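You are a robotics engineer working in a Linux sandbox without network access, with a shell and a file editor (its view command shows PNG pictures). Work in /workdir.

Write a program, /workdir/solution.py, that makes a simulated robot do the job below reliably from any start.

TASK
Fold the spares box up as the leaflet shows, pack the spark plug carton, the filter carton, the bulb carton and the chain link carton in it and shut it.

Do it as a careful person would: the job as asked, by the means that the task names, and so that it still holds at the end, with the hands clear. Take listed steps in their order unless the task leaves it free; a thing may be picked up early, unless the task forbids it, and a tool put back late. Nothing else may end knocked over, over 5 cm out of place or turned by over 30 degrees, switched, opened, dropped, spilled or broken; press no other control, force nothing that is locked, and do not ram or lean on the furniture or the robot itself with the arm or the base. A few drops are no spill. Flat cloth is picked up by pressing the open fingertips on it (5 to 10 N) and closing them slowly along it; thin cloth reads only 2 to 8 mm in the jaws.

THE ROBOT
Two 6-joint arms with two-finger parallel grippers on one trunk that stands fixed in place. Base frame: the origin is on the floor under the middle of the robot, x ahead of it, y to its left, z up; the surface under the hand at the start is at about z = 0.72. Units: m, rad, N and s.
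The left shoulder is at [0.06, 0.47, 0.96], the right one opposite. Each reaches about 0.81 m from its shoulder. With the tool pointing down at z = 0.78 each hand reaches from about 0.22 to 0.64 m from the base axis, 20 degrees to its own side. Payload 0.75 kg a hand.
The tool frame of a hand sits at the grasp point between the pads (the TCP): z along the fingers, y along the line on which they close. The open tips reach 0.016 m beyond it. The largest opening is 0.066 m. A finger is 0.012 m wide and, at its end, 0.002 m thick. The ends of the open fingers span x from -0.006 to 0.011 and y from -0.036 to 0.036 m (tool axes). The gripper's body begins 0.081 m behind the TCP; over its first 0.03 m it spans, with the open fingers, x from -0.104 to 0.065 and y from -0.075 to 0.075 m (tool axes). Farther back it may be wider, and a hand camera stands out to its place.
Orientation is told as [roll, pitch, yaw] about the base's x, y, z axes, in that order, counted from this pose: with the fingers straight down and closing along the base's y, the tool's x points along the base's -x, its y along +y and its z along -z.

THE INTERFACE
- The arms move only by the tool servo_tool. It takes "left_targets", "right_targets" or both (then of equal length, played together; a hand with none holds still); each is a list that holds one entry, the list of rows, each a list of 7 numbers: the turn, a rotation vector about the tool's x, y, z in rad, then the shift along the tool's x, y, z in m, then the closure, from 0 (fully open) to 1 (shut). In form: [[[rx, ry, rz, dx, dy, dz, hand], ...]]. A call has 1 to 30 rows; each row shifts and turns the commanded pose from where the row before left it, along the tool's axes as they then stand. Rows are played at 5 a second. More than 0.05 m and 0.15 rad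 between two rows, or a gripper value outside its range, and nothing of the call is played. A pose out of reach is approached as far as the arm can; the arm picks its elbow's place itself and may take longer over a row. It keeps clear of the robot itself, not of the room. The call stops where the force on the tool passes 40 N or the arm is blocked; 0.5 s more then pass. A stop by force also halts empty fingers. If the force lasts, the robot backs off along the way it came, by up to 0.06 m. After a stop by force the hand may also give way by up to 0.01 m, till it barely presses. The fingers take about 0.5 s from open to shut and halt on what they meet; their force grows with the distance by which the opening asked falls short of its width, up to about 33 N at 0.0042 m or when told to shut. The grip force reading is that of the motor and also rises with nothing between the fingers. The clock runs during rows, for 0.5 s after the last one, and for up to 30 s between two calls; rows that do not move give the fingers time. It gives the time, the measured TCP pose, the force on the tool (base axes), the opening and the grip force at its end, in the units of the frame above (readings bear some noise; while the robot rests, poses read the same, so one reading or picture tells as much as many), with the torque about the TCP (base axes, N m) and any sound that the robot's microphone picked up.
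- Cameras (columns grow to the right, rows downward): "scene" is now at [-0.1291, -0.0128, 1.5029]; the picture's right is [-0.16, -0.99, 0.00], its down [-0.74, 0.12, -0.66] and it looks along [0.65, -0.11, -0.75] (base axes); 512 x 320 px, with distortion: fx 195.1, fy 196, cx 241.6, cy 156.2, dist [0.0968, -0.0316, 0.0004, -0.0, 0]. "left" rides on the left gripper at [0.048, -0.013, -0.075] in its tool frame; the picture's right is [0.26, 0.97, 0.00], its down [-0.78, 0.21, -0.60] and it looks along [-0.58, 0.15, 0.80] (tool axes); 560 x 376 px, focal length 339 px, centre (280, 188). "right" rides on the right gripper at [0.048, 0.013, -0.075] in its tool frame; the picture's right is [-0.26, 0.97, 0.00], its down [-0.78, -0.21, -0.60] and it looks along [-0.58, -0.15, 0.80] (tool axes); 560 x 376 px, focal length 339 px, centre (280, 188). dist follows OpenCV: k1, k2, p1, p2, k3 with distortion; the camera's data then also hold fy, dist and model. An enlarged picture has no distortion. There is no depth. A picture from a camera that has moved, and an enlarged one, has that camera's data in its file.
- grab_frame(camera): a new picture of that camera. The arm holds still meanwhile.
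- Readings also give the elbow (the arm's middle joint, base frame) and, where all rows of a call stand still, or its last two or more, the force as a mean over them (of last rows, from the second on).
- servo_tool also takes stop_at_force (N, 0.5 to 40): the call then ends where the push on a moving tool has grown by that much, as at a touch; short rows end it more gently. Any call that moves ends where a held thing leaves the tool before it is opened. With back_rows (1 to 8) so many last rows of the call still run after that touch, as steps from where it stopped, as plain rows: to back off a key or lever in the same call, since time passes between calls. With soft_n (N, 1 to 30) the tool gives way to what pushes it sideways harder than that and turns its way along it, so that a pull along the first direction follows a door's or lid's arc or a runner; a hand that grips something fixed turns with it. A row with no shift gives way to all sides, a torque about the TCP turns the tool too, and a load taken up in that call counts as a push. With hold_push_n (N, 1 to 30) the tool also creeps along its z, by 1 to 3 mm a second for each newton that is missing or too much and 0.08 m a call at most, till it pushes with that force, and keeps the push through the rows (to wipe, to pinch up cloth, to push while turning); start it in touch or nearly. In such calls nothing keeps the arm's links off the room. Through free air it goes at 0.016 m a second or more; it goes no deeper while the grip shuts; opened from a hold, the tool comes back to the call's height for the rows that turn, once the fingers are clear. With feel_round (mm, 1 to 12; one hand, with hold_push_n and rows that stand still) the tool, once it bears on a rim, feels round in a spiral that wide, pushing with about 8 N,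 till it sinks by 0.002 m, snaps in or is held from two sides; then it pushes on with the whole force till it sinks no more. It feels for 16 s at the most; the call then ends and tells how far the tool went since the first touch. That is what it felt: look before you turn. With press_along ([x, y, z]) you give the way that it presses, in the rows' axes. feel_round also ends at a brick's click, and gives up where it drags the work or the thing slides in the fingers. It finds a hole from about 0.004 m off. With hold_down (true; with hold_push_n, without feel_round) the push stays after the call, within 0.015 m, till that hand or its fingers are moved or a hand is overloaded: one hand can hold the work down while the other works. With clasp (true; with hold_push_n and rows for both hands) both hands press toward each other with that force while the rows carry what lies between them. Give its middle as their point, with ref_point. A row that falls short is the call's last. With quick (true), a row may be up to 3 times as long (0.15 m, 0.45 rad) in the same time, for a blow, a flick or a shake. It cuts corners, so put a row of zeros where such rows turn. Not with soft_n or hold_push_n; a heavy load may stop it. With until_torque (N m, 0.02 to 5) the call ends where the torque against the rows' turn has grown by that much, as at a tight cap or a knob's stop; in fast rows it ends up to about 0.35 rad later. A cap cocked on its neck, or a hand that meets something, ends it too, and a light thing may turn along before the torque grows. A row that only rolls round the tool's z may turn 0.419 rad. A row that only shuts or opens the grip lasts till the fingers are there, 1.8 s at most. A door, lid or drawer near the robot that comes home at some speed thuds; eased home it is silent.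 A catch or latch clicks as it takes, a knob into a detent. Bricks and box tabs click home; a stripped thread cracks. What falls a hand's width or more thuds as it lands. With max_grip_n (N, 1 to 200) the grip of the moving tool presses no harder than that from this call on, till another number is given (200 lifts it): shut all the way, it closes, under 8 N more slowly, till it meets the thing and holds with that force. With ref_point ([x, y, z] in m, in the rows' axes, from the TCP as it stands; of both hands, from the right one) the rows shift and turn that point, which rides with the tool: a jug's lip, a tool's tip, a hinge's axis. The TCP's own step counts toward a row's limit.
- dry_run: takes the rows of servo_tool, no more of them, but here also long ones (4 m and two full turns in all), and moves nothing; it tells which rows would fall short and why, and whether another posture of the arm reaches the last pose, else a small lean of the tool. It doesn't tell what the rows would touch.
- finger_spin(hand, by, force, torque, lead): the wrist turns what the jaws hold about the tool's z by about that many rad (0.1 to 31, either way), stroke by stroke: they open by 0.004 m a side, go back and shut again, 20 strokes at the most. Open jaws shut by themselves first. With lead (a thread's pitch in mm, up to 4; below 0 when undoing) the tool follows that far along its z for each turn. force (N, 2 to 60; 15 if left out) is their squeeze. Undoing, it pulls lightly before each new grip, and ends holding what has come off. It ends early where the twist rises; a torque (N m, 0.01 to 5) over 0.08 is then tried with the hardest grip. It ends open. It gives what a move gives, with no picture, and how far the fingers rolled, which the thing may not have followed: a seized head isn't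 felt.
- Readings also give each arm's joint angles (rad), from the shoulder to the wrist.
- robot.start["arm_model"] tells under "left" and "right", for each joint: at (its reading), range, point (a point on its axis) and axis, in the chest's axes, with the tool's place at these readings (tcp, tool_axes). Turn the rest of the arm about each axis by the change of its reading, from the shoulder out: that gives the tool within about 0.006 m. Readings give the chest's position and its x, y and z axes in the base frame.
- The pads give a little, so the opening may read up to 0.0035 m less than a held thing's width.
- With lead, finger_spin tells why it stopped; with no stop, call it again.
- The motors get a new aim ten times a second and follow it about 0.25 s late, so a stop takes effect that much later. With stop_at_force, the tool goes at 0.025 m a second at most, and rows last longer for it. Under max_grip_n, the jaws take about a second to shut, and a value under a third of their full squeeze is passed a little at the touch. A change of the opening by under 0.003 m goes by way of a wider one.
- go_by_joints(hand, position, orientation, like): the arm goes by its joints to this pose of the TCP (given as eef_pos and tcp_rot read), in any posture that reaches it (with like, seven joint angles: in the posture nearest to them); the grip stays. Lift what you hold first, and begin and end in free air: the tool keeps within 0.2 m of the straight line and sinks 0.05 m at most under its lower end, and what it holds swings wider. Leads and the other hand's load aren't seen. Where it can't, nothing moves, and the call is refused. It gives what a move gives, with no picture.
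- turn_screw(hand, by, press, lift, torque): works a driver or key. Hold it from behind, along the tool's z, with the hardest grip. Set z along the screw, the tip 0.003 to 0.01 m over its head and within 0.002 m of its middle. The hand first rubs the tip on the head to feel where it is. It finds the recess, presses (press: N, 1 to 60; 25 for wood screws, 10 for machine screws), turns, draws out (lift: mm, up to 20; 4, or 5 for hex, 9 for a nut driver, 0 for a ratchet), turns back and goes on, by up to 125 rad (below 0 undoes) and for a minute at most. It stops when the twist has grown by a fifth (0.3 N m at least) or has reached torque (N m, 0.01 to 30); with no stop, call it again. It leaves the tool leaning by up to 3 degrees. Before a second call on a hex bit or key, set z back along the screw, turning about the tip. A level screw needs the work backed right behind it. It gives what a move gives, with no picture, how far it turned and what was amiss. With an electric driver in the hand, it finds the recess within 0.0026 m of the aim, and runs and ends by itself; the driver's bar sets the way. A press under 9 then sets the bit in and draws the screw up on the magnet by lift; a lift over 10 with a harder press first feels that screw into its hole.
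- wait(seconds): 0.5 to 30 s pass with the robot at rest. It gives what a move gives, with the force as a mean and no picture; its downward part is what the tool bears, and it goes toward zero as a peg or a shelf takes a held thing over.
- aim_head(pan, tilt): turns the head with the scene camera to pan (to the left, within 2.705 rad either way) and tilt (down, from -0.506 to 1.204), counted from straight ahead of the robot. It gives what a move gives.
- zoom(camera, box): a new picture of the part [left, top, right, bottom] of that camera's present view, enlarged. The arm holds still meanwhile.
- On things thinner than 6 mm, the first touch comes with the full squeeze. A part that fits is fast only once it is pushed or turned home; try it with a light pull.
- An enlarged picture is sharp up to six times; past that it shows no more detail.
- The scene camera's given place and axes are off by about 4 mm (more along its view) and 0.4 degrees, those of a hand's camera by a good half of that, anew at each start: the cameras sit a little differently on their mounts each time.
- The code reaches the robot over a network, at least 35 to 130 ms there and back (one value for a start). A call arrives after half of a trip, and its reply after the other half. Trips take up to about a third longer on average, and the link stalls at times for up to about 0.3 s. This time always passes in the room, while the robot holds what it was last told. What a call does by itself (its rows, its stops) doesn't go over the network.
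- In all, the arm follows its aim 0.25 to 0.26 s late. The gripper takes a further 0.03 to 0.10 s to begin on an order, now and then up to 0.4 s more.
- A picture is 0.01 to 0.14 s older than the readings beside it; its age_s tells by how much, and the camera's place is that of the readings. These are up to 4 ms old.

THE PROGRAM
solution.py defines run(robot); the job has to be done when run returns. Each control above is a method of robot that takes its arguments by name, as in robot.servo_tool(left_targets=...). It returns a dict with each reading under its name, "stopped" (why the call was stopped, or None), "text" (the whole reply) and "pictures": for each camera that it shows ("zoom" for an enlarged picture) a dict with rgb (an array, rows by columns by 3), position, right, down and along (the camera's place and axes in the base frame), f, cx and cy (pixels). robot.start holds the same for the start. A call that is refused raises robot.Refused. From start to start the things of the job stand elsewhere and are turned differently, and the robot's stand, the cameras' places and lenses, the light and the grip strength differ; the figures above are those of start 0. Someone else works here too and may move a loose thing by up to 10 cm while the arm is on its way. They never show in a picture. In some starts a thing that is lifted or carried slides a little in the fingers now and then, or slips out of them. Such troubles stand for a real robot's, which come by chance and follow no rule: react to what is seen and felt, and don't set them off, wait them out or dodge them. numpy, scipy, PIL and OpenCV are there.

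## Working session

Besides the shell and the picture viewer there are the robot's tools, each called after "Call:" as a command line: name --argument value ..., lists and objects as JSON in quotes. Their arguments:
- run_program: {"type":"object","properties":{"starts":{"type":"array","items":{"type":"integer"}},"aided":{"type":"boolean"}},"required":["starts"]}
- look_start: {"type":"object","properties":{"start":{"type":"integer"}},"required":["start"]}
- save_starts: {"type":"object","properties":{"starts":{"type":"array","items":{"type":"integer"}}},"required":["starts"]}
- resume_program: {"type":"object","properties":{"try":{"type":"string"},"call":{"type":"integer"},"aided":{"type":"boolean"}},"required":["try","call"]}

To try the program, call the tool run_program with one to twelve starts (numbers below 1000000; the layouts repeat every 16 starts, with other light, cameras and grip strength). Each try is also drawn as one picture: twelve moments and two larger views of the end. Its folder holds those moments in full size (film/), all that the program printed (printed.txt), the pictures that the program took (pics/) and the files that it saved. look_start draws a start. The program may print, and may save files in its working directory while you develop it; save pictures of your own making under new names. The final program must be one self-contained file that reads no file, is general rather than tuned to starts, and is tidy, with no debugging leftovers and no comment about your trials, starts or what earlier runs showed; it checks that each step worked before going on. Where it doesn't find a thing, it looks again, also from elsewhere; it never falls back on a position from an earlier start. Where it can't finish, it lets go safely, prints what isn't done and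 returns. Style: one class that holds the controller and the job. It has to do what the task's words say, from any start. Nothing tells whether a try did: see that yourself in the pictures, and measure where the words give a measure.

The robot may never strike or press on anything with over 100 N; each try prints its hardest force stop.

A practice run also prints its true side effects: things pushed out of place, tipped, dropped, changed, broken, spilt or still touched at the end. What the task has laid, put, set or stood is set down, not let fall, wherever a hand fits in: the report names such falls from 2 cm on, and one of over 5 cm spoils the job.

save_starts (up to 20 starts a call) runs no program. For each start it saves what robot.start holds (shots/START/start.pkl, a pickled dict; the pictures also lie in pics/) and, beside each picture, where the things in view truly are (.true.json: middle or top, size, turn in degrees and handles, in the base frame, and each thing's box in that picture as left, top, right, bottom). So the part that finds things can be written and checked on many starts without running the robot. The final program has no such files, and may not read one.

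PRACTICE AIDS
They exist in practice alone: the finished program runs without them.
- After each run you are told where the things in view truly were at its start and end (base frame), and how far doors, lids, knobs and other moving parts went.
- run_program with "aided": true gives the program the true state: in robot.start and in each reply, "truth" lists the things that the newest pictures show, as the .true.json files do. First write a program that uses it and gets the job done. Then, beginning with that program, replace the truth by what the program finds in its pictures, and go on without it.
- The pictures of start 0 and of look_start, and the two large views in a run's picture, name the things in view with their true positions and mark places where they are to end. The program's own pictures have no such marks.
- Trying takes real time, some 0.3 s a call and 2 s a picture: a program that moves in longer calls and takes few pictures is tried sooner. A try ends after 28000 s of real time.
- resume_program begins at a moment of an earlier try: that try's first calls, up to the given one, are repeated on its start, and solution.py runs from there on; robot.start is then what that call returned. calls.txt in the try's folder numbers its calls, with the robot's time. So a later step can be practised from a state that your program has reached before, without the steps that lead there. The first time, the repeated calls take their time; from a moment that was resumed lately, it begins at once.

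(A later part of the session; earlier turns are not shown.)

```bash
cd /workdir && cat src/x.py && cat src/e3.py && cat tools/mock.py && cat tools/last.sh tools/mont.py && cat tools/cal1.py tools/geom.py
```

```text
np.set_printoptions(precision=1, suppress=True, linewidth=200)
BAND=np.array([.0045,.011,.009,.003,.005,.007])
TIPX,TIPZ=0.0025,0.016
def frame(z,y=None,x=None):
    z=unit(z)
    if y is not None:
        y=unit(np.array(y)-z*np.dot(y,z)); x=np.cross(y,z)
    else:
        x=unit(np.array(x)-z*np.dot(x,z)); y=np.cross(z,x)
    return np.stack([x,y,z],1)
def lean(az,tilt):
    """tool z when the hand's body leans toward azimuth az (deg) by tilt (deg)"""
    a,t=np.radians([az,tilt]); return -np.array([np.cos(a)*np.sin(t),np.sin(a)*np.sin(t),np.cos(t)])
def sd(a): return np.sin(np.radians(a))
def cd(a): return np.cos(np.radians(a))
class X:
    def __init__(s, robot):
        s.robot=robot; s.r=robot.start; s.log=[]
        s.cmd={a:read_T(a,s.r) for a in SIGN}; s.des=dict(s.cmd)
        s.w={a:s.r[a+'_opening']*1000 for a in SIGN}
        s.bias={a:np.zeros(6) for a in SIGN}; s.dirn={a:np.zeros(6) for a in SIGN}
        s.off={a:np.zeros(3) for a in SIGN}
        s.scene=s.snap('scene'); s.B=None
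    def T(s,p,R,w,f=0):
        """box-frame (mm) place p of the tip of finger f (+1,-1; 0 middle)"""
        R=s.B[:3,:3]@R; P=s.B[:3,:3]@(np.array(p)/1000)+s.B[:3,3]
        return pose(P-R@[TIPX,f*w/2000,TIPZ],R),w
    def go(s,v=0.03,free=False,quiet=False,hold=0,opts={},**paths):
        paths={a:(p if isinstance(p,list) else [p]) for a,p in paths.items()}
        m=max(len(p) for p in paths.values()); seq={a:[(s.des[a],s.w[a])] for a in paths}
        for k in range(m):
            n=1
            for a,p in paths.items():
                T,w=p[min(k,len(p)-1)]; d,an=gap(seq[a][-1][0],T); n=max(n,int(np.ceil(max(d/v,an/0.11,abs(w-seq[a][-1][1])/25)-1e-6)))
            for a,p in paths.items():
                T,w=p[min(k,len(p)-1)]; T0,w0=seq[a][-1]
                seq[a]+=[(interp(T0,T,i/n),w0+(w-w0)*i/n) for i in range(1,n+1)]
        rows={};Q={}
        for a,sq in seq.items():
            qs=[read_q(a,s.r)]
            for T,w in sq: qs.append(ik(a,pose(T[:3,3]+s.off[a],T[:3,:3]),np.zeros(6)))
            qs=qs[1:]
            if any(q is None for q in qs): raise RuntimeError(a+' out of reach')
            qs=np.array(qs)
            if (qs<LIMITS[:,0]).any() or (qs>LIMITS[:,1]).any(): raise RuntimeError(a+' limits %s %s'%(qs.min(0),qs.max(0)))
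            rows[a]=[];Q[a]=qs
            for k in range(1,len(sq)):
                s.dirn[a]=np.clip(s.dirn[a]+(qs[k]-qs[k-1])/0.002,-1,1)
                C=fk(a,qs[k]-s.bias[a]+BAND*s.dirn[a]); rows[a].append(row(s.cmd[a],C,np.clip(1-sq[k][1]/66,0,1))); s.cmd[a]=C
            rows[a]+=[[0]*6+rows[a][-1][6:]]*hold
            s.des[a],s.w[a]=sq[-1]
        n=len(rows[a])
        for k in range(0,n,30):
            s.r=s.robot.servo_tool(**{a+'_targets':[rows[a][k:k+30]] for a in rows},**opts)
            snd=[l for l in s.r['text'].split('\n') if 'sound' in l or 'heard' in l or 'click' in l]
            if snd: print('   SOUND',snd)
            if s.r['stopped']:
                print('STOP',s.r['stopped'])
                for a in rows: s.cmd[a]=read_T(a,s.r); s.des[a]=s.at(a)
                break
        for a in rows:
            if free and not s.r['stopped']: s.bias[a]+=np.clip(ik(a,read_T(a,s.r),Q[a][-1])-Q[a][-1],-.03,.03)
            if not quiet: print('  ',a[0],'err',s.err(a),'F',s.B[:3,:3].T@s.r[a+'_ft_force'] if s.B is not None else '','w %.1f'%(s.r[a+'_opening']*1000),read_q(a,s.r)[3:])
    def at(s,a):
        T=read_T(a,s.r); T[:3,3]-=s.off[a]; return T
    def err(s,a):
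        e=(s.at(a)-s.des[a])[:3]@[0,0,TIPZ,1]*1000
        return e if s.B is None else s.B[:3,:3].T@e
    def touch(s,a,p,R,w,f=0,adj=True):
        """lower onto the surface at box-frame p; adjusts the z offset"""
        p=np.array(p,float)
        s.go(**{a:s.T(p+[0,0,20],R,w,f)},free=True,quiet=True); s.go(**{a:s.T(p+[0,0,9],R,w,f)},v=.006,free=True,quiet=True,hold=2)
        f0=s.r[a+'_mean force'][2]; out=[]
        for h in np.arange(6,-16,-3.):
            s.go(**{a:s.T(p+[0,0,h],R,w,f)},quiet=True,hold=2); df=s.r[a+'_mean force'][2]-f0; out.append((h,s.err(a)[2],df))
            if s.err(a)[2]>2.5: break
        z=h+s.err(a)[2]; print('touch',a,np.array(out).ravel(),'surface at %.1f'%z)
        if adj: s.off[a][2]+=z/1000; s.des[a]=s.des[a].copy(); s.des[a][2,3]-=z/1000
    def snap(s,cam,box=None,tag=''):
        r=s.robot.grab_frame(camera=cam) if box is None else s.robot.zoom(camera=cam,box=[float(b) for b in box])
        p=list(r['pictures'].values())[0]; s.truth={t['name']:t for t in r.get('truth',[])}
        s.log.append(dict(cam=cam,tag=tag,pic=p,r={k:v for k,v in s.r.items() if k!='pictures'},truth=s.truth))
        return p
    def zoomat(s,P,z=6,tag=''):
        c=s.scene; d=np.array(P)-c['position']
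        x,y=d@c['right']/(d@c['along']),d@c['down']/(d@c['along']); r2=x*x+y*y; k=1+c['dist'][0]*r2+c['dist'][1]*r2*r2
        u,v=c['cx']+c['f']*x*k,c['cy']+c['fy']*y*k
        return s.snap('scene',[u-256/z,v-160/z,u+256/z,v+160/z],tag)
    def look(s,tag='',upd=True):
        if s.B is None: P=s.truth['spares box']['centre'] if 'spares box' in s.truth else [0.37,-0.15,0.72]
        else: P=s.B[:3,3]
        s.zoomat(np.array(P)+[0,0,0.03],5.5,tag); b=s.truth.get('spares box')
        if b and upd: s.B=pose([*b['centre'][:2],0.72],rz(np.radians(b['yaw'])))
        print('#',tag,b and (b['centre'],b['yaw'],b['tilt']),' '.join('%s=%.0f'%(''.join(w[0] for w in n.split()[2:]),t['now']) for n,t in sorted(s.truth.items()) if 'now' in t and abs(t['now'])>0.5))
    def tipzoom(s,a,f=0,z=4):
        c=s.robot.start['pictures'][a]; P=(read_T(a,s.robot.start)@[TIPX,f*s.w[a]/2000,TIPZ,1])[:3]; d=P-c['position']
        u,v=c['cx']+c['f']*(d@c['right'])/(d@c['along']),c['cy']+c['f']*(d@c['down'])/(d@c['along'])
        return s.snap(a,[u-280/z,v-188/z,u+280/z,v+188/z])
def run(robot):
    x=X(robot); x.look('start')
    Rh=frame(lean(0,30),x=[0,1,0])
    Rl=frame(lean(180,58),x=[0,1,0]); w=66
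    f=1 if Rl[2,1]<0 else -1
    x.go(left=x.T([30,0,80],Rh,0),right=x.T([-150,0,80],Rl,w,f),free=True,quiet=True)
    x.go(left=x.T([30,0,15],Rh,0),free=True,quiet=True); x.go(left=x.T([38,0,-16],Rh,0),v=.01)
    arc=lambda a,r=36: np.array([-86.6-r*cd(a),0,r*sd(a)])
    x.touch('right',[-150,0,0],Rl,w,f); x.look('touch')
    x.go(right=x.T([-108,0,-1.5],Rl,w,f),v=.005)
    for a0,a1 in ((5,20),(25,40),(45,60)):
        x.go(right=[x.T(arc(b,49)+[np.interp(b,[0,20,60],[26,20,8]),0,0],Rl,w,f) for b in np.linspace(a0,a1,4)],v=.003); x.look('up',False)
    R=lambda b: frame(lean(180,np.interp(b,[90,150],[47,15])),x=[0,1,0])
    x.go(right=[x.T(arc(50,65),Rl,w,f),x.T(arc(5,65),R(0),0)],v=.012,quiet=True); x.look('rel')
    for a in (70,95,120,145,165):
        x.go(right=[x.T(arc(b),R(b),0) for b in np.linspace(8,a,9)],v=.012,hold=2); x.look('push %d'%a,False)
        x.go(right=[x.T(arc(b),R(b),0) for b in np.linspace(a,8,5)],v=.02,quiet=True); x.look('rel')
    robot.wait(seconds=20); x.look('wait',False)
"""Kinematic stand-in for the robot: checks reach and row sizes of solution.py offline."""
import sys,runpy,json,glob; sys.path.insert(0,'src')
from kin import *
class Mock:
    class Refused(Exception): pass
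    def __init__(s,n):
        s.start=pickle.load(open(f'shots/{n}/start.pkl','rb')); s.T={a:read_T(a,s.start) for a in SIGN}; s.g={a:0 for a in SIGN}
        tr={}
        for f in glob.glob(f'shots/{n}/pics/*.true.json'):
            for t in json.load(open(f))['things']: tr[t['name']]=t
        s.truth=list(tr.values()); s.start['truth']=s.truth; s.t=0; s.qs={a:[] for a in SIGN}
    def rep(s):
        r=dict(s.start,text='',pictures={})
        for a in SIGN:
            T=s.T[a].copy(); w=(1-s.g[a])*.033
            low=min((T@[.0025,y,.016,1])[2] for y in (w,-w)); T[2,3]+=max(0,.72-low)
            r[a+'_eef_pos']=T[:3,3]; r[a+'_tcp_rot']=R2rpy(T[:3,:3]); r[a+'_opening']=2*w; r[a+'_mean force']=r[a+'_ft_force']=[0,0,2700*max(0,.72-low)]
        return r
    def servo_tool(s,**k):
        for a in SIGN:
            R=k.get(a+'_targets',[[]])[0]; assert len(R)<=30
            for r in R:
                assert np.linalg.norm(r[:3])<=.15 and np.linalg.norm(r[3:6])<=.05 and 0<=r[6]<=1,r
                s.T[a]=s.T[a]@pose(r[3:6],Rot.from_rotvec(r[:3]).as_matrix()); s.g[a]=r[6]; s.qs[a].append(ik(a,s.T[a]))
        s.t+=.5+.2*max(len(k.get(a+'_targets',[[]])[0]) for a in SIGN)
        return s.rep()
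    def wait(s,seconds): return s.rep()
    def grab_frame(s,camera,**k): return dict(pictures={camera:s.start['pictures'][camera]},truth=s.truth)
    zoom=grab_frame
if __name__=='__main__':
    import io,contextlib,os
    m=Mock(int(sys.argv[1])); o=io.StringIO(); g=runpy.run_path('solution.py'); os.chdir('tmp')
    try:
        with contextlib.redirect_stdout(o): g['run'](m)
    except Exception:
        import traceback; print(o.getvalue()[-300:]); print(traceback.format_exc()[-900:])
    print('t',m.t)
    for a in SIGN:
        q=np.array([q for q in m.qs[a] if q is not None])
        if len(q): print(a,np.round(q.min(0),2),np.round(q.max(0),2))
#!/bin/bash
# usage: last.sh [glob] [cols] [scale]  -> prints log, montage of the newest run
R=$(ls -d runs/* | sort -V | tail -1); echo $R; date
python3 tools/mont.py tmp/m.png ${2:-3} ${3:-1} $(ls $R/pics/${1:-*zoom}.png | grep -v /000_)
import sys
from PIL import Image, ImageDraw
def mont(files, out, cols=3, scale=1.0, label=True):
    ims=[Image.open(f).convert('RGB') for f in files]
    w=int(max(i.width for i in ims)*scale); h=int(max(i.height for i in ims)*scale)
    rows=(len(ims)+cols-1)//cols
    M=Image.new('RGB',(w*cols,h*rows))
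    for k,(i,f) in enumerate(zip(ims,files)):
        i=i.resize((int(i.width*scale),int(i.height*scale)),Image.LANCZOS)
        if label:
            d=ImageDraw.Draw(i); t='/'.join(f.split('/')[-3::2]); d.rectangle([0,0,6*len(t)+4,12],fill=(0,0,0)); d.text((2,0),t,fill=(255,255,0))
        M.paste(i,((k%cols)*w,(k//cols)*h))
    M.save(out)
if __name__=='__main__':
    mont(sys.argv[4:],sys.argv[1],int(sys.argv[2]),float(sys.argv[3]))
import sys; sys.path.insert(0,'src')
from kin import *
from PIL import Image
from scipy.optimize import least_squares
np.set_printoptions(precision=2, suppress=True, linewidth=200)
HALF=np.array([(0,-172.5),(31,-172.5),(31.5,-175.5),(63.5,-175.5),(64,-172.5),(80.5,-172.5),(83.5,-126.5),(83.5,-120.5),(87.5,-120.5),(87.5,-71),(88.7,-71),(88.7,-127.5),(123,-127.5),(133,-108),(133,-68.4),(134.7,-68.4),(134.7,68.4),(133,68.4),(133,103),(123,122.5),(89.5,122.5),(89.5,69),(86.5,69),(86.5,119.6),(82.3,119.6),(82.3,125),(91,127),(99,132),(108,142),(122.3,168),(122.3,229),(82.3,244),(82.3,251.5),(77,252.5),(66,291.5),(0,291.5)])
SLOT=np.array([(29.5,-67.5),(29.5,-63),(65.5,-63),(65.5,-67.5),(29.5,-67.5)])
def samples():
    P=[];N=[];I=[]
    k=0
    for poly in (HALF,SLOT):
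        for a,b in zip(poly[:-1],poly[1:]):
            l=np.linalg.norm(b-a); k+=1
            if l<7: continue
            t=(b-a)/l; n=np.array([t[1],-t[0]])
            for s in np.linspace(2.5,l-2.5,max(2,int(l/3))):
                for m in (1,-1):
                    p=a+s*t; P.append([m*p[0],p[1],0]); N.append([m*n[0],n[1],0]); I.append(k-1)
    return np.array(P)/1000,np.array(N),np.array(I)
P0,N0,I0=samples()
def camT(c):
    R=np.stack([c['right'],c['down'],c['along']],1); U,_,V=np.linalg.svd(R); return pose(c['position'],U@V)
def prj(c,T,P):
    d=(P-T[:3,3])@T[:3,:3]; return np.stack([c['cx']-.5+c['f']*d[...,0]/d[...,2],c['cy']-.5+c['f']*d[...,1]/d[...,2]],-1),d[...,2]
def samp(im,uv,bv=np.nan):
    sh=uv.shape[:-1]; u=uv.reshape(sh[0],-1,2).astype('f')
    return cv2.remap(im,u[...,0],u[...,1],cv2.INTER_LINEAR,borderMode=cv2.BORDER_CONSTANT,borderValue=(bv,)*4).reshape(sh+im.shape[2:])
def mv(T,x): return T@pose(x[3:6],Rot.from_rotvec(x[:3]).as_matrix())
def fit(c,B,fing,draw=None):
    rgb=c['rgb'].astype('f'); P=P0@B[:3,:3].T+B[:3,3]; N=N0@B[:3,:3].T
    rb=cv2.GaussianBlur(rgb[...,0]-rgb[...,2],(0,0),1.5); top=np.percentile(rb[~fing],90)
    card=((rb>0.72*top)&(rgb[...,0]>0.75*np.median(rgb[...,0][rb>top]))).astype('f'); card[fing]=np.nan
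    T=camT(c); best=(-1,None)
    for a in np.arange(-.08,.081,.01):
        for b in np.arange(-.08,.081,.01):
            for g in np.arange(-.09,.091,.03):
                T1=mv(T,[a,b,g,0,0,0]); s=np.nansum(samp(card,prj(c,T1,P[::3]-.004*N[::3])[0])-samp(card,prj(c,T1,P[::3]+.004*N[::3])[0]))
                if s>best[0]: best=(s,T1)
    T=best[1]; rgb[fing]=np.nan
    for R in (10,7,4,3,3):
        uv,z=prj(c,T,P); t=prj(c,T,P+.001*np.cross([0,0,1],N))[0]-uv; t/=np.linalg.norm(t,axis=1)[:,None]; n=np.stack([t[:,1],-t[:,0]],1)
        n*=np.sign(np.sum(n*(prj(c,T,P+.001*N)[0]-uv),1))[:,None]
        o=np.arange(-R-2,R+2.01,.5); pr=samp(rgb,uv[:,None]+o[None,:,None]*n[:,None])
        ref=np.nanmedian(rgb[card==1],0); d=np.linalg.norm(pr-ref,axis=2)
        g=d[:,2:]-d[:,:-2]; ok=np.isfinite(g).all(1)&(z>0.02); g=np.nan_to_num(g)
        k=1+np.argmax(g[:,1:-1],1); i=np.arange(len(k)); a,b,cc=g[i,k-1],g[i,k],g[i,k+1]
        off=o[k+1]+.5*np.clip(.5*(a-cc)/np.minimum(a-2*b+cc,-1e-6),-1,1); ok&=b>12
        tg=uv+off[:,None]*n
        f=lambda x:np.sum((prj(c,mv(T,x),P[ok])[0]-tg[ok])*n[ok],1)
        s=least_squares(f,np.zeros(6),loss='cauchy',f_scale=R/4); T=mv(T,s.x)
    cov=np.linalg.inv(s.jac.T@s.jac+1e-6*np.eye(6))
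    if draw:
        im=cv2.resize(c['rgb'],None,fx=2,fy=2)
        for u,k in zip(prj(c,T,P)[0],ok): 
            if abs(u).max()<1000: cv2.circle(im,tuple(int(round(v*2+.5)) for v in u),1,(0,0,255) if k else (255,0,0),-1)
        Image.fromarray(im).save(draw)
    return T,dict(idx=np.where(ok)[0],tg=tg[ok],n=n[ok],res=s.fun,sd=np.sqrt(np.diag(cov)))
if __name__=='__main__':
    L=[e for e in pickle.load(open('runs/004_start0/log.pkl','rb')) if e['tag']=='cal']
    B=pose([0.462,-0.184,0.723],rz(np.radians(158)))
    st=np.stack([e['pic']['rgb'].astype('f') for e in L]); fing=(st[...,0]-st[...,2]).max(0)<35
    fing=cv2.dilate(fing.astype('uint8'),np.ones((5,5)))>0
    O=[]
    for k,e in enumerate(L):
        c=e['pic']; T,o=fit(c,B,fing,'tmp/f%02d.png'%k); T0=camT(c); Tt=read_T('right',e['r']); M=np.linalg.inv(Tt)@T0
        Tr=T@np.linalg.inv(M); O.append((c,T,o))
        print(k,len(o['res']),'%.2f'%np.median(abs(o['res'])),'sd',o['sd'][3:]*1000,'tcp d',(Tr[:3,3]-Tt[:3,3])*1000,'rot tool',np.degrees(Rot.from_matrix(Tt[:3,:3].T@Tr[:3,:3]).as_rotvec()),'dq',np.degrees(ik('right',Tr)-ik('right',Tt)))
    pickle.dump(O,open('tmp/cal1.pkl','wb'))
    # refine edges
    ne=I0.max()+1
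    def f(x):
        out=[]
        for k,(c,T,o) in enumerate(O):
            i=o['idx']; P=(P0[i]+N0[i]*x[I0[i],None]/1000)@B[:3,:3].T+B[:3,3]; c2=dict(c,f=c['f']+x[ne])
            out.append(np.sum((prj(c2,mv(T,x[ne+1+6*k:ne+7+6*k]/1000),P)[0]-o['tg'])*o['n'],1))
        return np.concatenate(out+[x[:ne]*.5])
    s=least_squares(f,np.zeros(ne+1+6*len(O)),loss='soft_l1',f_scale=.3,max_nfev=15)
    E=list(zip(HALF[:-1],HALF[1:]))+list(zip(SLOT[:-1],SLOT[1:]))
    for k in range(ne):
        if (I0==k).any(): print(E[k],'%.2f'%s.x[k])
    print('df',s.x[ne],np.median(abs(s.fun)))
import json,glob,numpy as np,collections
A=collections.defaultdict(list)
for s in range(16):
    T={}
    for f in glob.glob(f'shots/{s}/pics/*.true.json'):
        for t in json.load(open(f))['things']: T[t['name']]=t
    b=T['spares box']; c=np.array(b['centre']); a=np.radians(b['yaw'])
    R=np.array([[np.cos(a),np.sin(a),0],[-np.sin(a),np.cos(a),0],[0,0,1]])
    for n,t in T.items():
        if 'moves' in t:
            A[n,'centre'].append(R@(np.array(t['centre'])-c)); A[n,'pivot'].append(R@(np.array(t['pivot'])-c)); A[n,'axis'].append(R@np.array(t['axis'])/1000)
            for h in t.get('handles',[]): A[n,'handle'].append(R@(np.array(h)-c))
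            A[n,'so'].append(np.array(t['shut_open']+[t['now']])/1000)
for k in sorted(A): print(k,len(A[k]),np.round(np.mean(A[k],0)*1000,1))
```

View /workdir/start0/pics/000_scene.png

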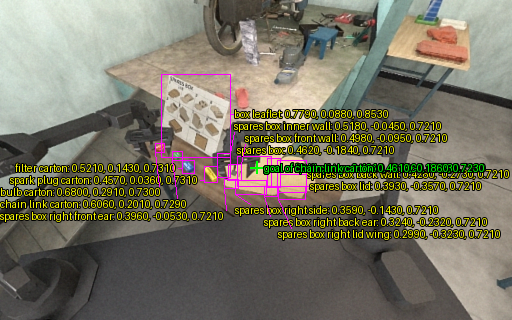

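```bash
cd /workdir && ls tmp pics start0 start0/pics && python3 -c "
import json
d=json.load(open('shots/0/pics/000_scene.true.json'))
print([k for k in d])
for t in d['things']: print(t)
" 2>&1 | cut -c1-420; ls shots/0/pics
```

```text
pics:

start0:
pics

start0/pics:
000_left.json
000_left.png
000_right.json
000_right.png
000_scene.json
000_scene.png

tmp:
cal1.pkl
f00.png
f01.png
f02.png
f03.png
f04.png
f05.png
f06.png
f07.png
f08.png
f09.png
f10.png
f11.png
f12.png
f13.png
f14.png
f15.png
f16.png
f17.png
f18.png
f19.png
f20.png
f21.png
f22.png
f23.png
m.png
m2.png
s00_left.png
s00_right.png
s00_scene.png
s01_left.png
s01_right.png
s01_scene.png
s02_left.png
s02_right.png
s02_scene.png
s03_left.png
s03_right.png
s03_scene.png
s04_left.png
s04_right.png
s04_scene.png
s05_left.png
s05_right.png
s05_scene.png
s06_left.png
s06_right.png
s06_scene.png
s07_left.png
s07_right.png
s07_scene.png
s08_left.png
s08_right.png
s08_scene.png
s09_left.png
s09_right.png
s09_scene.png
s10_left.png
s10_right.png
s10_scene.png
s11_left.png
s11_right.png
s11_scene.png
s12_left.png
s12_right.png
s12_scene.png
s13_left.png
s13_right.png
s13_scene.png
s14_left.png
s14_right.png
s14_scene.png
s15_left.png
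s15_right.png
s15_scene.png
['time_s', 'things']
{'name': 'spares box', 'centre': [0.462, -0.184, 0.721], 'size': [0.173, 0.143, 0.003], 'yaw': 158.0, 'tilt': 0, 'foot_top_z': [0.72, 0.723], 'box': [237, 156, 271, 186]}
{'name': 'spark plug carton', 'centre': [0.457, 0.036, 0.731], 'size': [0.085, 0.024, 0.022], 'yaw': -154.0, 'tilt': 0, 'foot_top_z': [0.72, 0.742], 'box': [204, 166, 217, 182]}
{'name': 'spares box inside', 'top': [0.461, -0.186, 0.723], 'size': [0.146, 0.106], 'yaw': 158.0}
{'name': 'filter carton', 'centre': [0.521, 0.143, 0.731], 'size': [0.06, 0.032, 0.022], 'yaw': 33.0, 'tilt': 0, 'foot_top_z': [0.72, 0.742], 'box': [182, 160, 194, 173]}
{'name': 'bulb carton', 'centre': [0.68, 0.291, 0.73], 'size': [0.045, 0.028, 0.02], 'yaw': -55.0, 'tilt': 0, 'foot_top_z': [0.72, 0.74], 'box': [155, 143, 164, 152]}
{'name': 'chain link carton', 'centre': [0.606, 0.201, 0.729], 'size': [0.04, 0.03, 0.018], 'yaw': 35.0, 'tilt': 0, 'foot_top_z': [0.72, 0.738], 'box': [172, 151, 182, 160]}
{'name': 'spares box right side', 'centre': [0.359, -0.143, 0.721], 'moves': 'turns', 'axis': [0.37, 0.93, 0.0], 'pivot': [0.382, -0.152, 0.721], 'now': 0.0, 'shut_open': [90.0, 0.0], 'box': [235, 180, 266, 194]}
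{'name': 'spares box right front ear', 'centre': [0.396, -0.053, 0.721], 'handles': [[0.408, -0.033, 0.721]], 'moves': 'turns', 'axis': [0.93, -0.37, 0.0], 'pivot': [0.384, -0.08, 0.721], 'now': -0.0, 'shut_open': [90.0, 0.0], 'box': [224, 179, 238, 188]}
{'name': 'spares box right back ear', 'centre': [0.324, -0.232, 0.721], 'handles': [[0.32, -0.252, 0.721]], 'moves': 'turns', 'axis': [-0.93, 0.37, 0.0], 'pivot': [0.333, -0.206, 0.721], 'now': 0.0, 'shut_open': [90.0, 0.0], 'box': [264, 186, 277, 196]}
{'name': 'spares box front wall', 'centre': [0.498, -0.095, 0.721], 'moves': 'turns', 'axis': [0.93, -0.37, 0.0], 'pivot': [0.489, -0.118, 0.721], 'now': -0.0, 'shut_open': [90.0, 0.0], 'box': [228, 164, 241, 180]}
{'name': 'spares box wall top', 'centre': [0.508, -0.07, 0.721], 'moves': 'turns', 'axis': [0.93, -0.37, 0.0], 'pivot': [0.507, -0.073, 0.721], 'now': -0.0, 'shut_open': [90.0, 0.0]}
{'name': 'spares box inner wall', 'centre': [0.518, -0.045, 0.721], 'handles': [[0.524, -0.03, 0.721]], 'moves': 'turns', 'axis': [0.93, -0.37, 0.0], 'pivot': [0.509, -0.067, 0.721], 'now': -0.0, 'shut_open': [90.0, 0.0], 'box': [217, 153, 230, 177]}
{'name': 'spares box back wall', 'centre': [0.426, -0.273, 0.721], 'moves': 'turns', 'axis': [-0.93, 0.37, 0.0], 'pivot': [0.435, -0.251, 0.721], 'now': -0.0, 'shut_open': [90.0, 0.0], 'box': [267, 158, 280, 187]}
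{'name': 'spares box right lid wing', 'centre': [0.299, -0.323, 0.721], 'handles': [[0.282, -0.328, 0.721]], 'moves': 'turns', 'axis': [0.37, 0.93, 0.0], 'pivot': [0.317, -0.327, 0.721], 'now': 0.0, 'shut_open': [90.0, 0.0], 'box': [278, 186, 305, 199]}
{'name': 'spares box lid', 'centre': [0.393, -0.357, 0.721], 'moves': 'turns', 'axis': [-0.93, 0.37, 0.0], 'pivot': [0.418, -0.295, 0.721], 'now': -0.0, 'shut_open': [90.0, 0.0], 'box': [277, 160, 306, 192]}
{'name': 'box leaflet', 'centre': [0.779, 0.088, 0.853], 'size': [0.42, 0.193, 0.265], 'yaw': -136.0, 'tilt': 0, 'foot_top_z': [0.72, 0.985], 'box': [161, 74, 230, 157]}
000_left.json
000_left.png
000_left.true.json
000_right.json
000_right.png
000_right.true.json
000_scene.json
000_scene.png
000_scene.true.json
```

```bash
cd /workdir && cat tools/maps.py && python3 tools/maps.py; ls runs/*/pics | head -80
```

```text
import sys,json,glob; sys.path.insert(0,'src')
from kin import *
from PIL import Image
def proj(c,P):
    d=P-c['position']; z=d@c['along']; x=d@c['right']/z; y=d@c['down']/z; r2=x*x+y*y; k=1+c['dist'][0]*r2+c['dist'][1]*r2*r2
    return c['cx']+c['f']*x*k-.5, c['cy']+c['fy']*y*k-.5
S=380; out=[]
for s in range(16):
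    c=pickle.load(open(f'shots/{s}/start.pkl','rb'))['pictures']['scene']
    ys,xs=np.meshgrid(0.5-np.arange(int(1.15*S))/S,0.85-np.arange(int(.75*S))/S)
    u,v=proj(c,np.stack([xs,ys,0*xs+.72],-1)); im=cv2.remap(c['rgb'],u.astype('f'),v.astype('f'),cv2.INTER_CUBIC)
    px=lambda x,y:(int((.5-y)*S),int((.85-x)*S))
    for r in (.6,.7): cv2.circle(im,px(.06,.47),int(r*S),(255,0,0),1)
    cv2.circle(im,px(.06,-.47),int(.6*S),(0,0,255),1)
    for x in np.arange(.2,.85,.1):
        for y in np.arange(-.6,.5,.1): cv2.circle(im,px(x,y),2 if abs(y)<.01 else 1,(0,255,0),-1)
    cv2.putText(im,str(s),(5,20),0,.7,(255,255,0),2); out.append(im)
    X=np.arange(.05,.3,.001); u,v=proj(c,np.stack([X,0*X-.2,0*X+.833],-1)); g=cv2.remap(c['rgb'].astype('f'),u[None].astype('f'),v[None].astype('f'),1)[0,:,0]; print(s,X[np.argmax(np.diff(g))].round(3),end='; ')
Image.fromarray(np.vstack([np.hstack(out[i:i+4]) for i in range(0,16,4)])).save('tmp/m.png')
0 0.234; 1 0.175; 2 0.176; 3 0.171; 4 0.216; 5 0.173; 6 0.181; 7 0.172; 8 0.184; 9 0.182; 10 0.18; 11 0.273; 12 0.178; 13 0.181; 14 0.179; 15 0.273; runs/002_start0/pics:
000_left.json
000_left.png
000_right.json
000_right.png
000_scene.json
000_scene.png
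001_zoom.json
001_zoom.png
002_zoom.json
002_zoom.png
003_zoom.json
003_zoom.png
004_zoom.json
004_zoom.png
005_zoom.json
005_zoom.png
006_zoom.json
006_zoom.png

runs/003_start0/pics:
000_left.json
000_left.png
000_right.json
000_right.png
000_scene.json
000_scene.png

runs/004_start0/pics:
000_left.json
000_left.png
000_right.json
000_right.png
000_scene.json
000_scene.png
002_scene.json
002_scene.png
003_zoom.json
003_zoom.png
004_zoom.json
004_zoom.png
005_zoom.json
005_zoom.png
006_zoom.json
006_zoom.png
007_zoom.json
007_zoom.png
009_right.json
009_right.png
012_right.json
012_right.png
014_right.json
014_right.png
017_right.json
017_right.png
019_right.json
019_right.png
021_right.json
021_right.png
024_right.json
024_right.png
026_right.json
026_right.png
028_right.json
028_right.png
031_right.json
031_right.png
033_right.json
033_right.png
035_right.json
035_right.png
038_right.json
038_right.png
040_right.json
040_right.png
042_right.json
042_right.png
045_right.json
045_right.png
048_right.json
```

View /workdir/tmp/m.png

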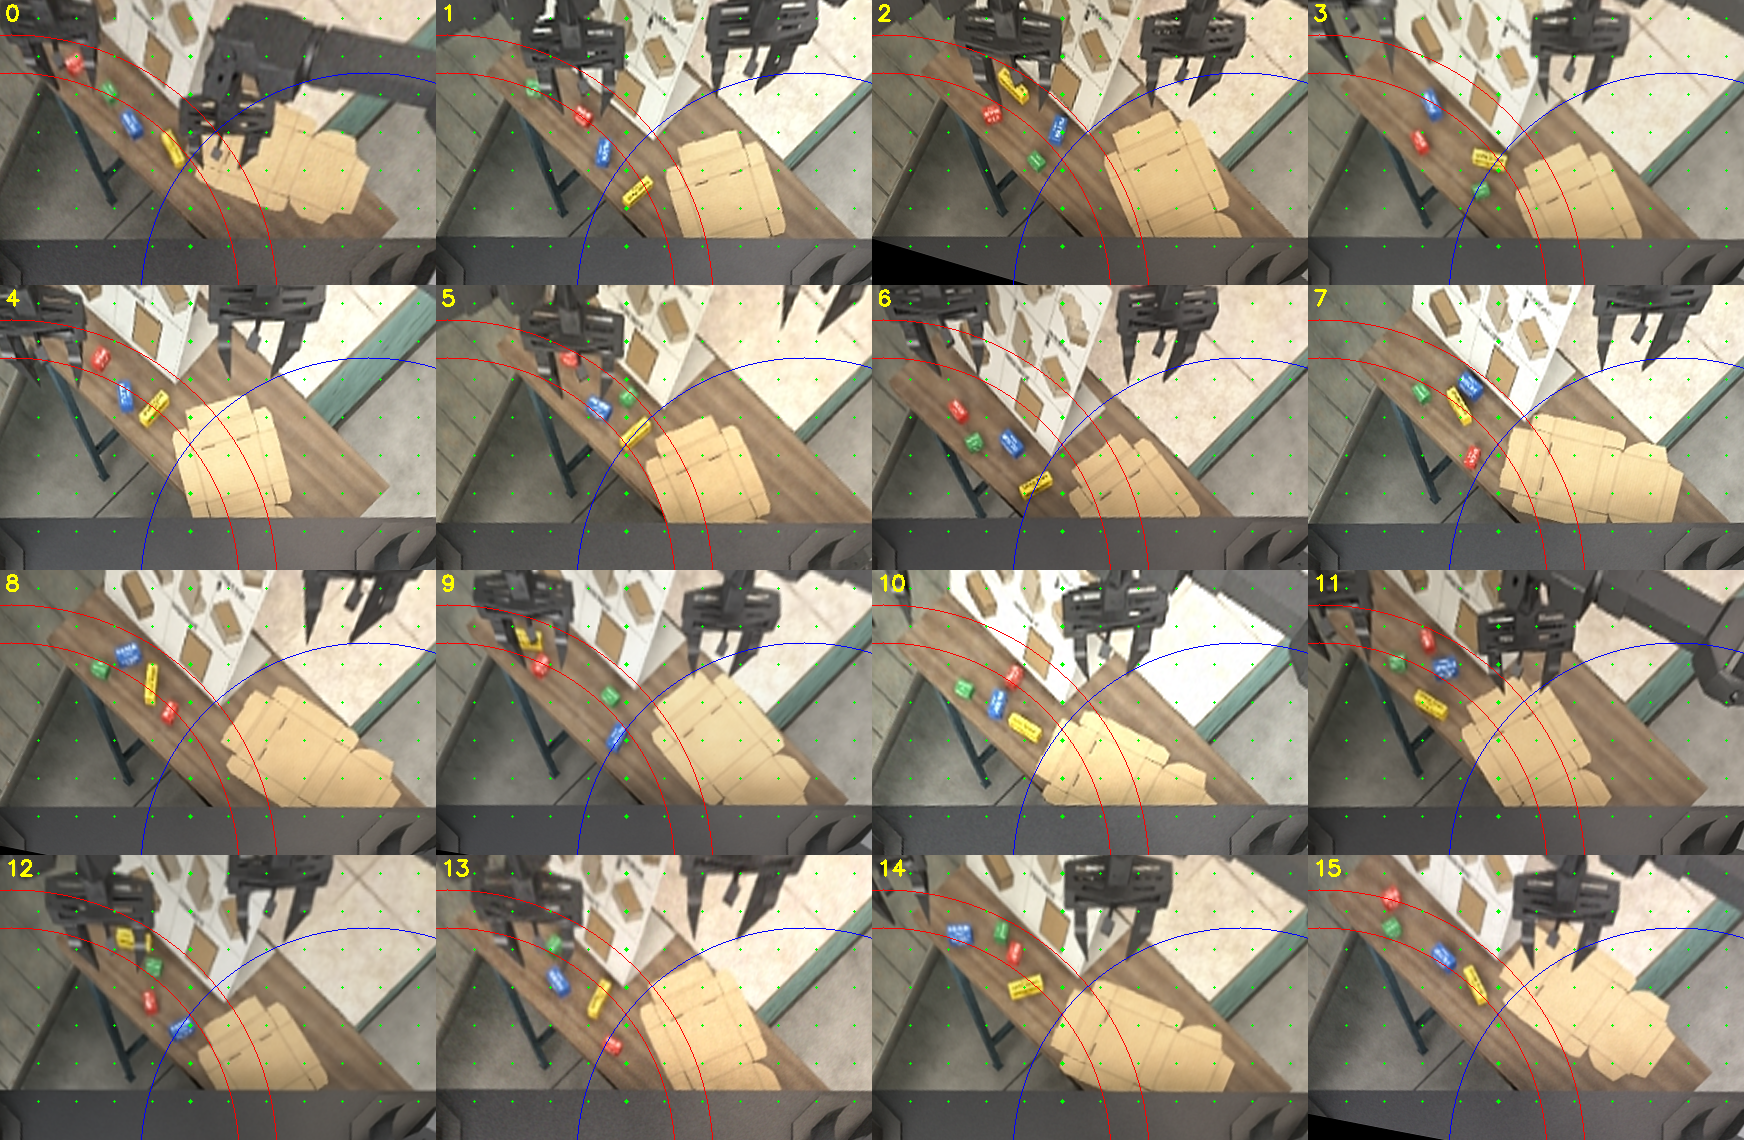

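```bash
cd /workdir && python3 tools/mont.py tmp/m2.png 3 1 runs/002_start0/pics/*zoom.png runs/004_start0/pics/00[3-7]_zoom.png
```

```text
(no output)
```

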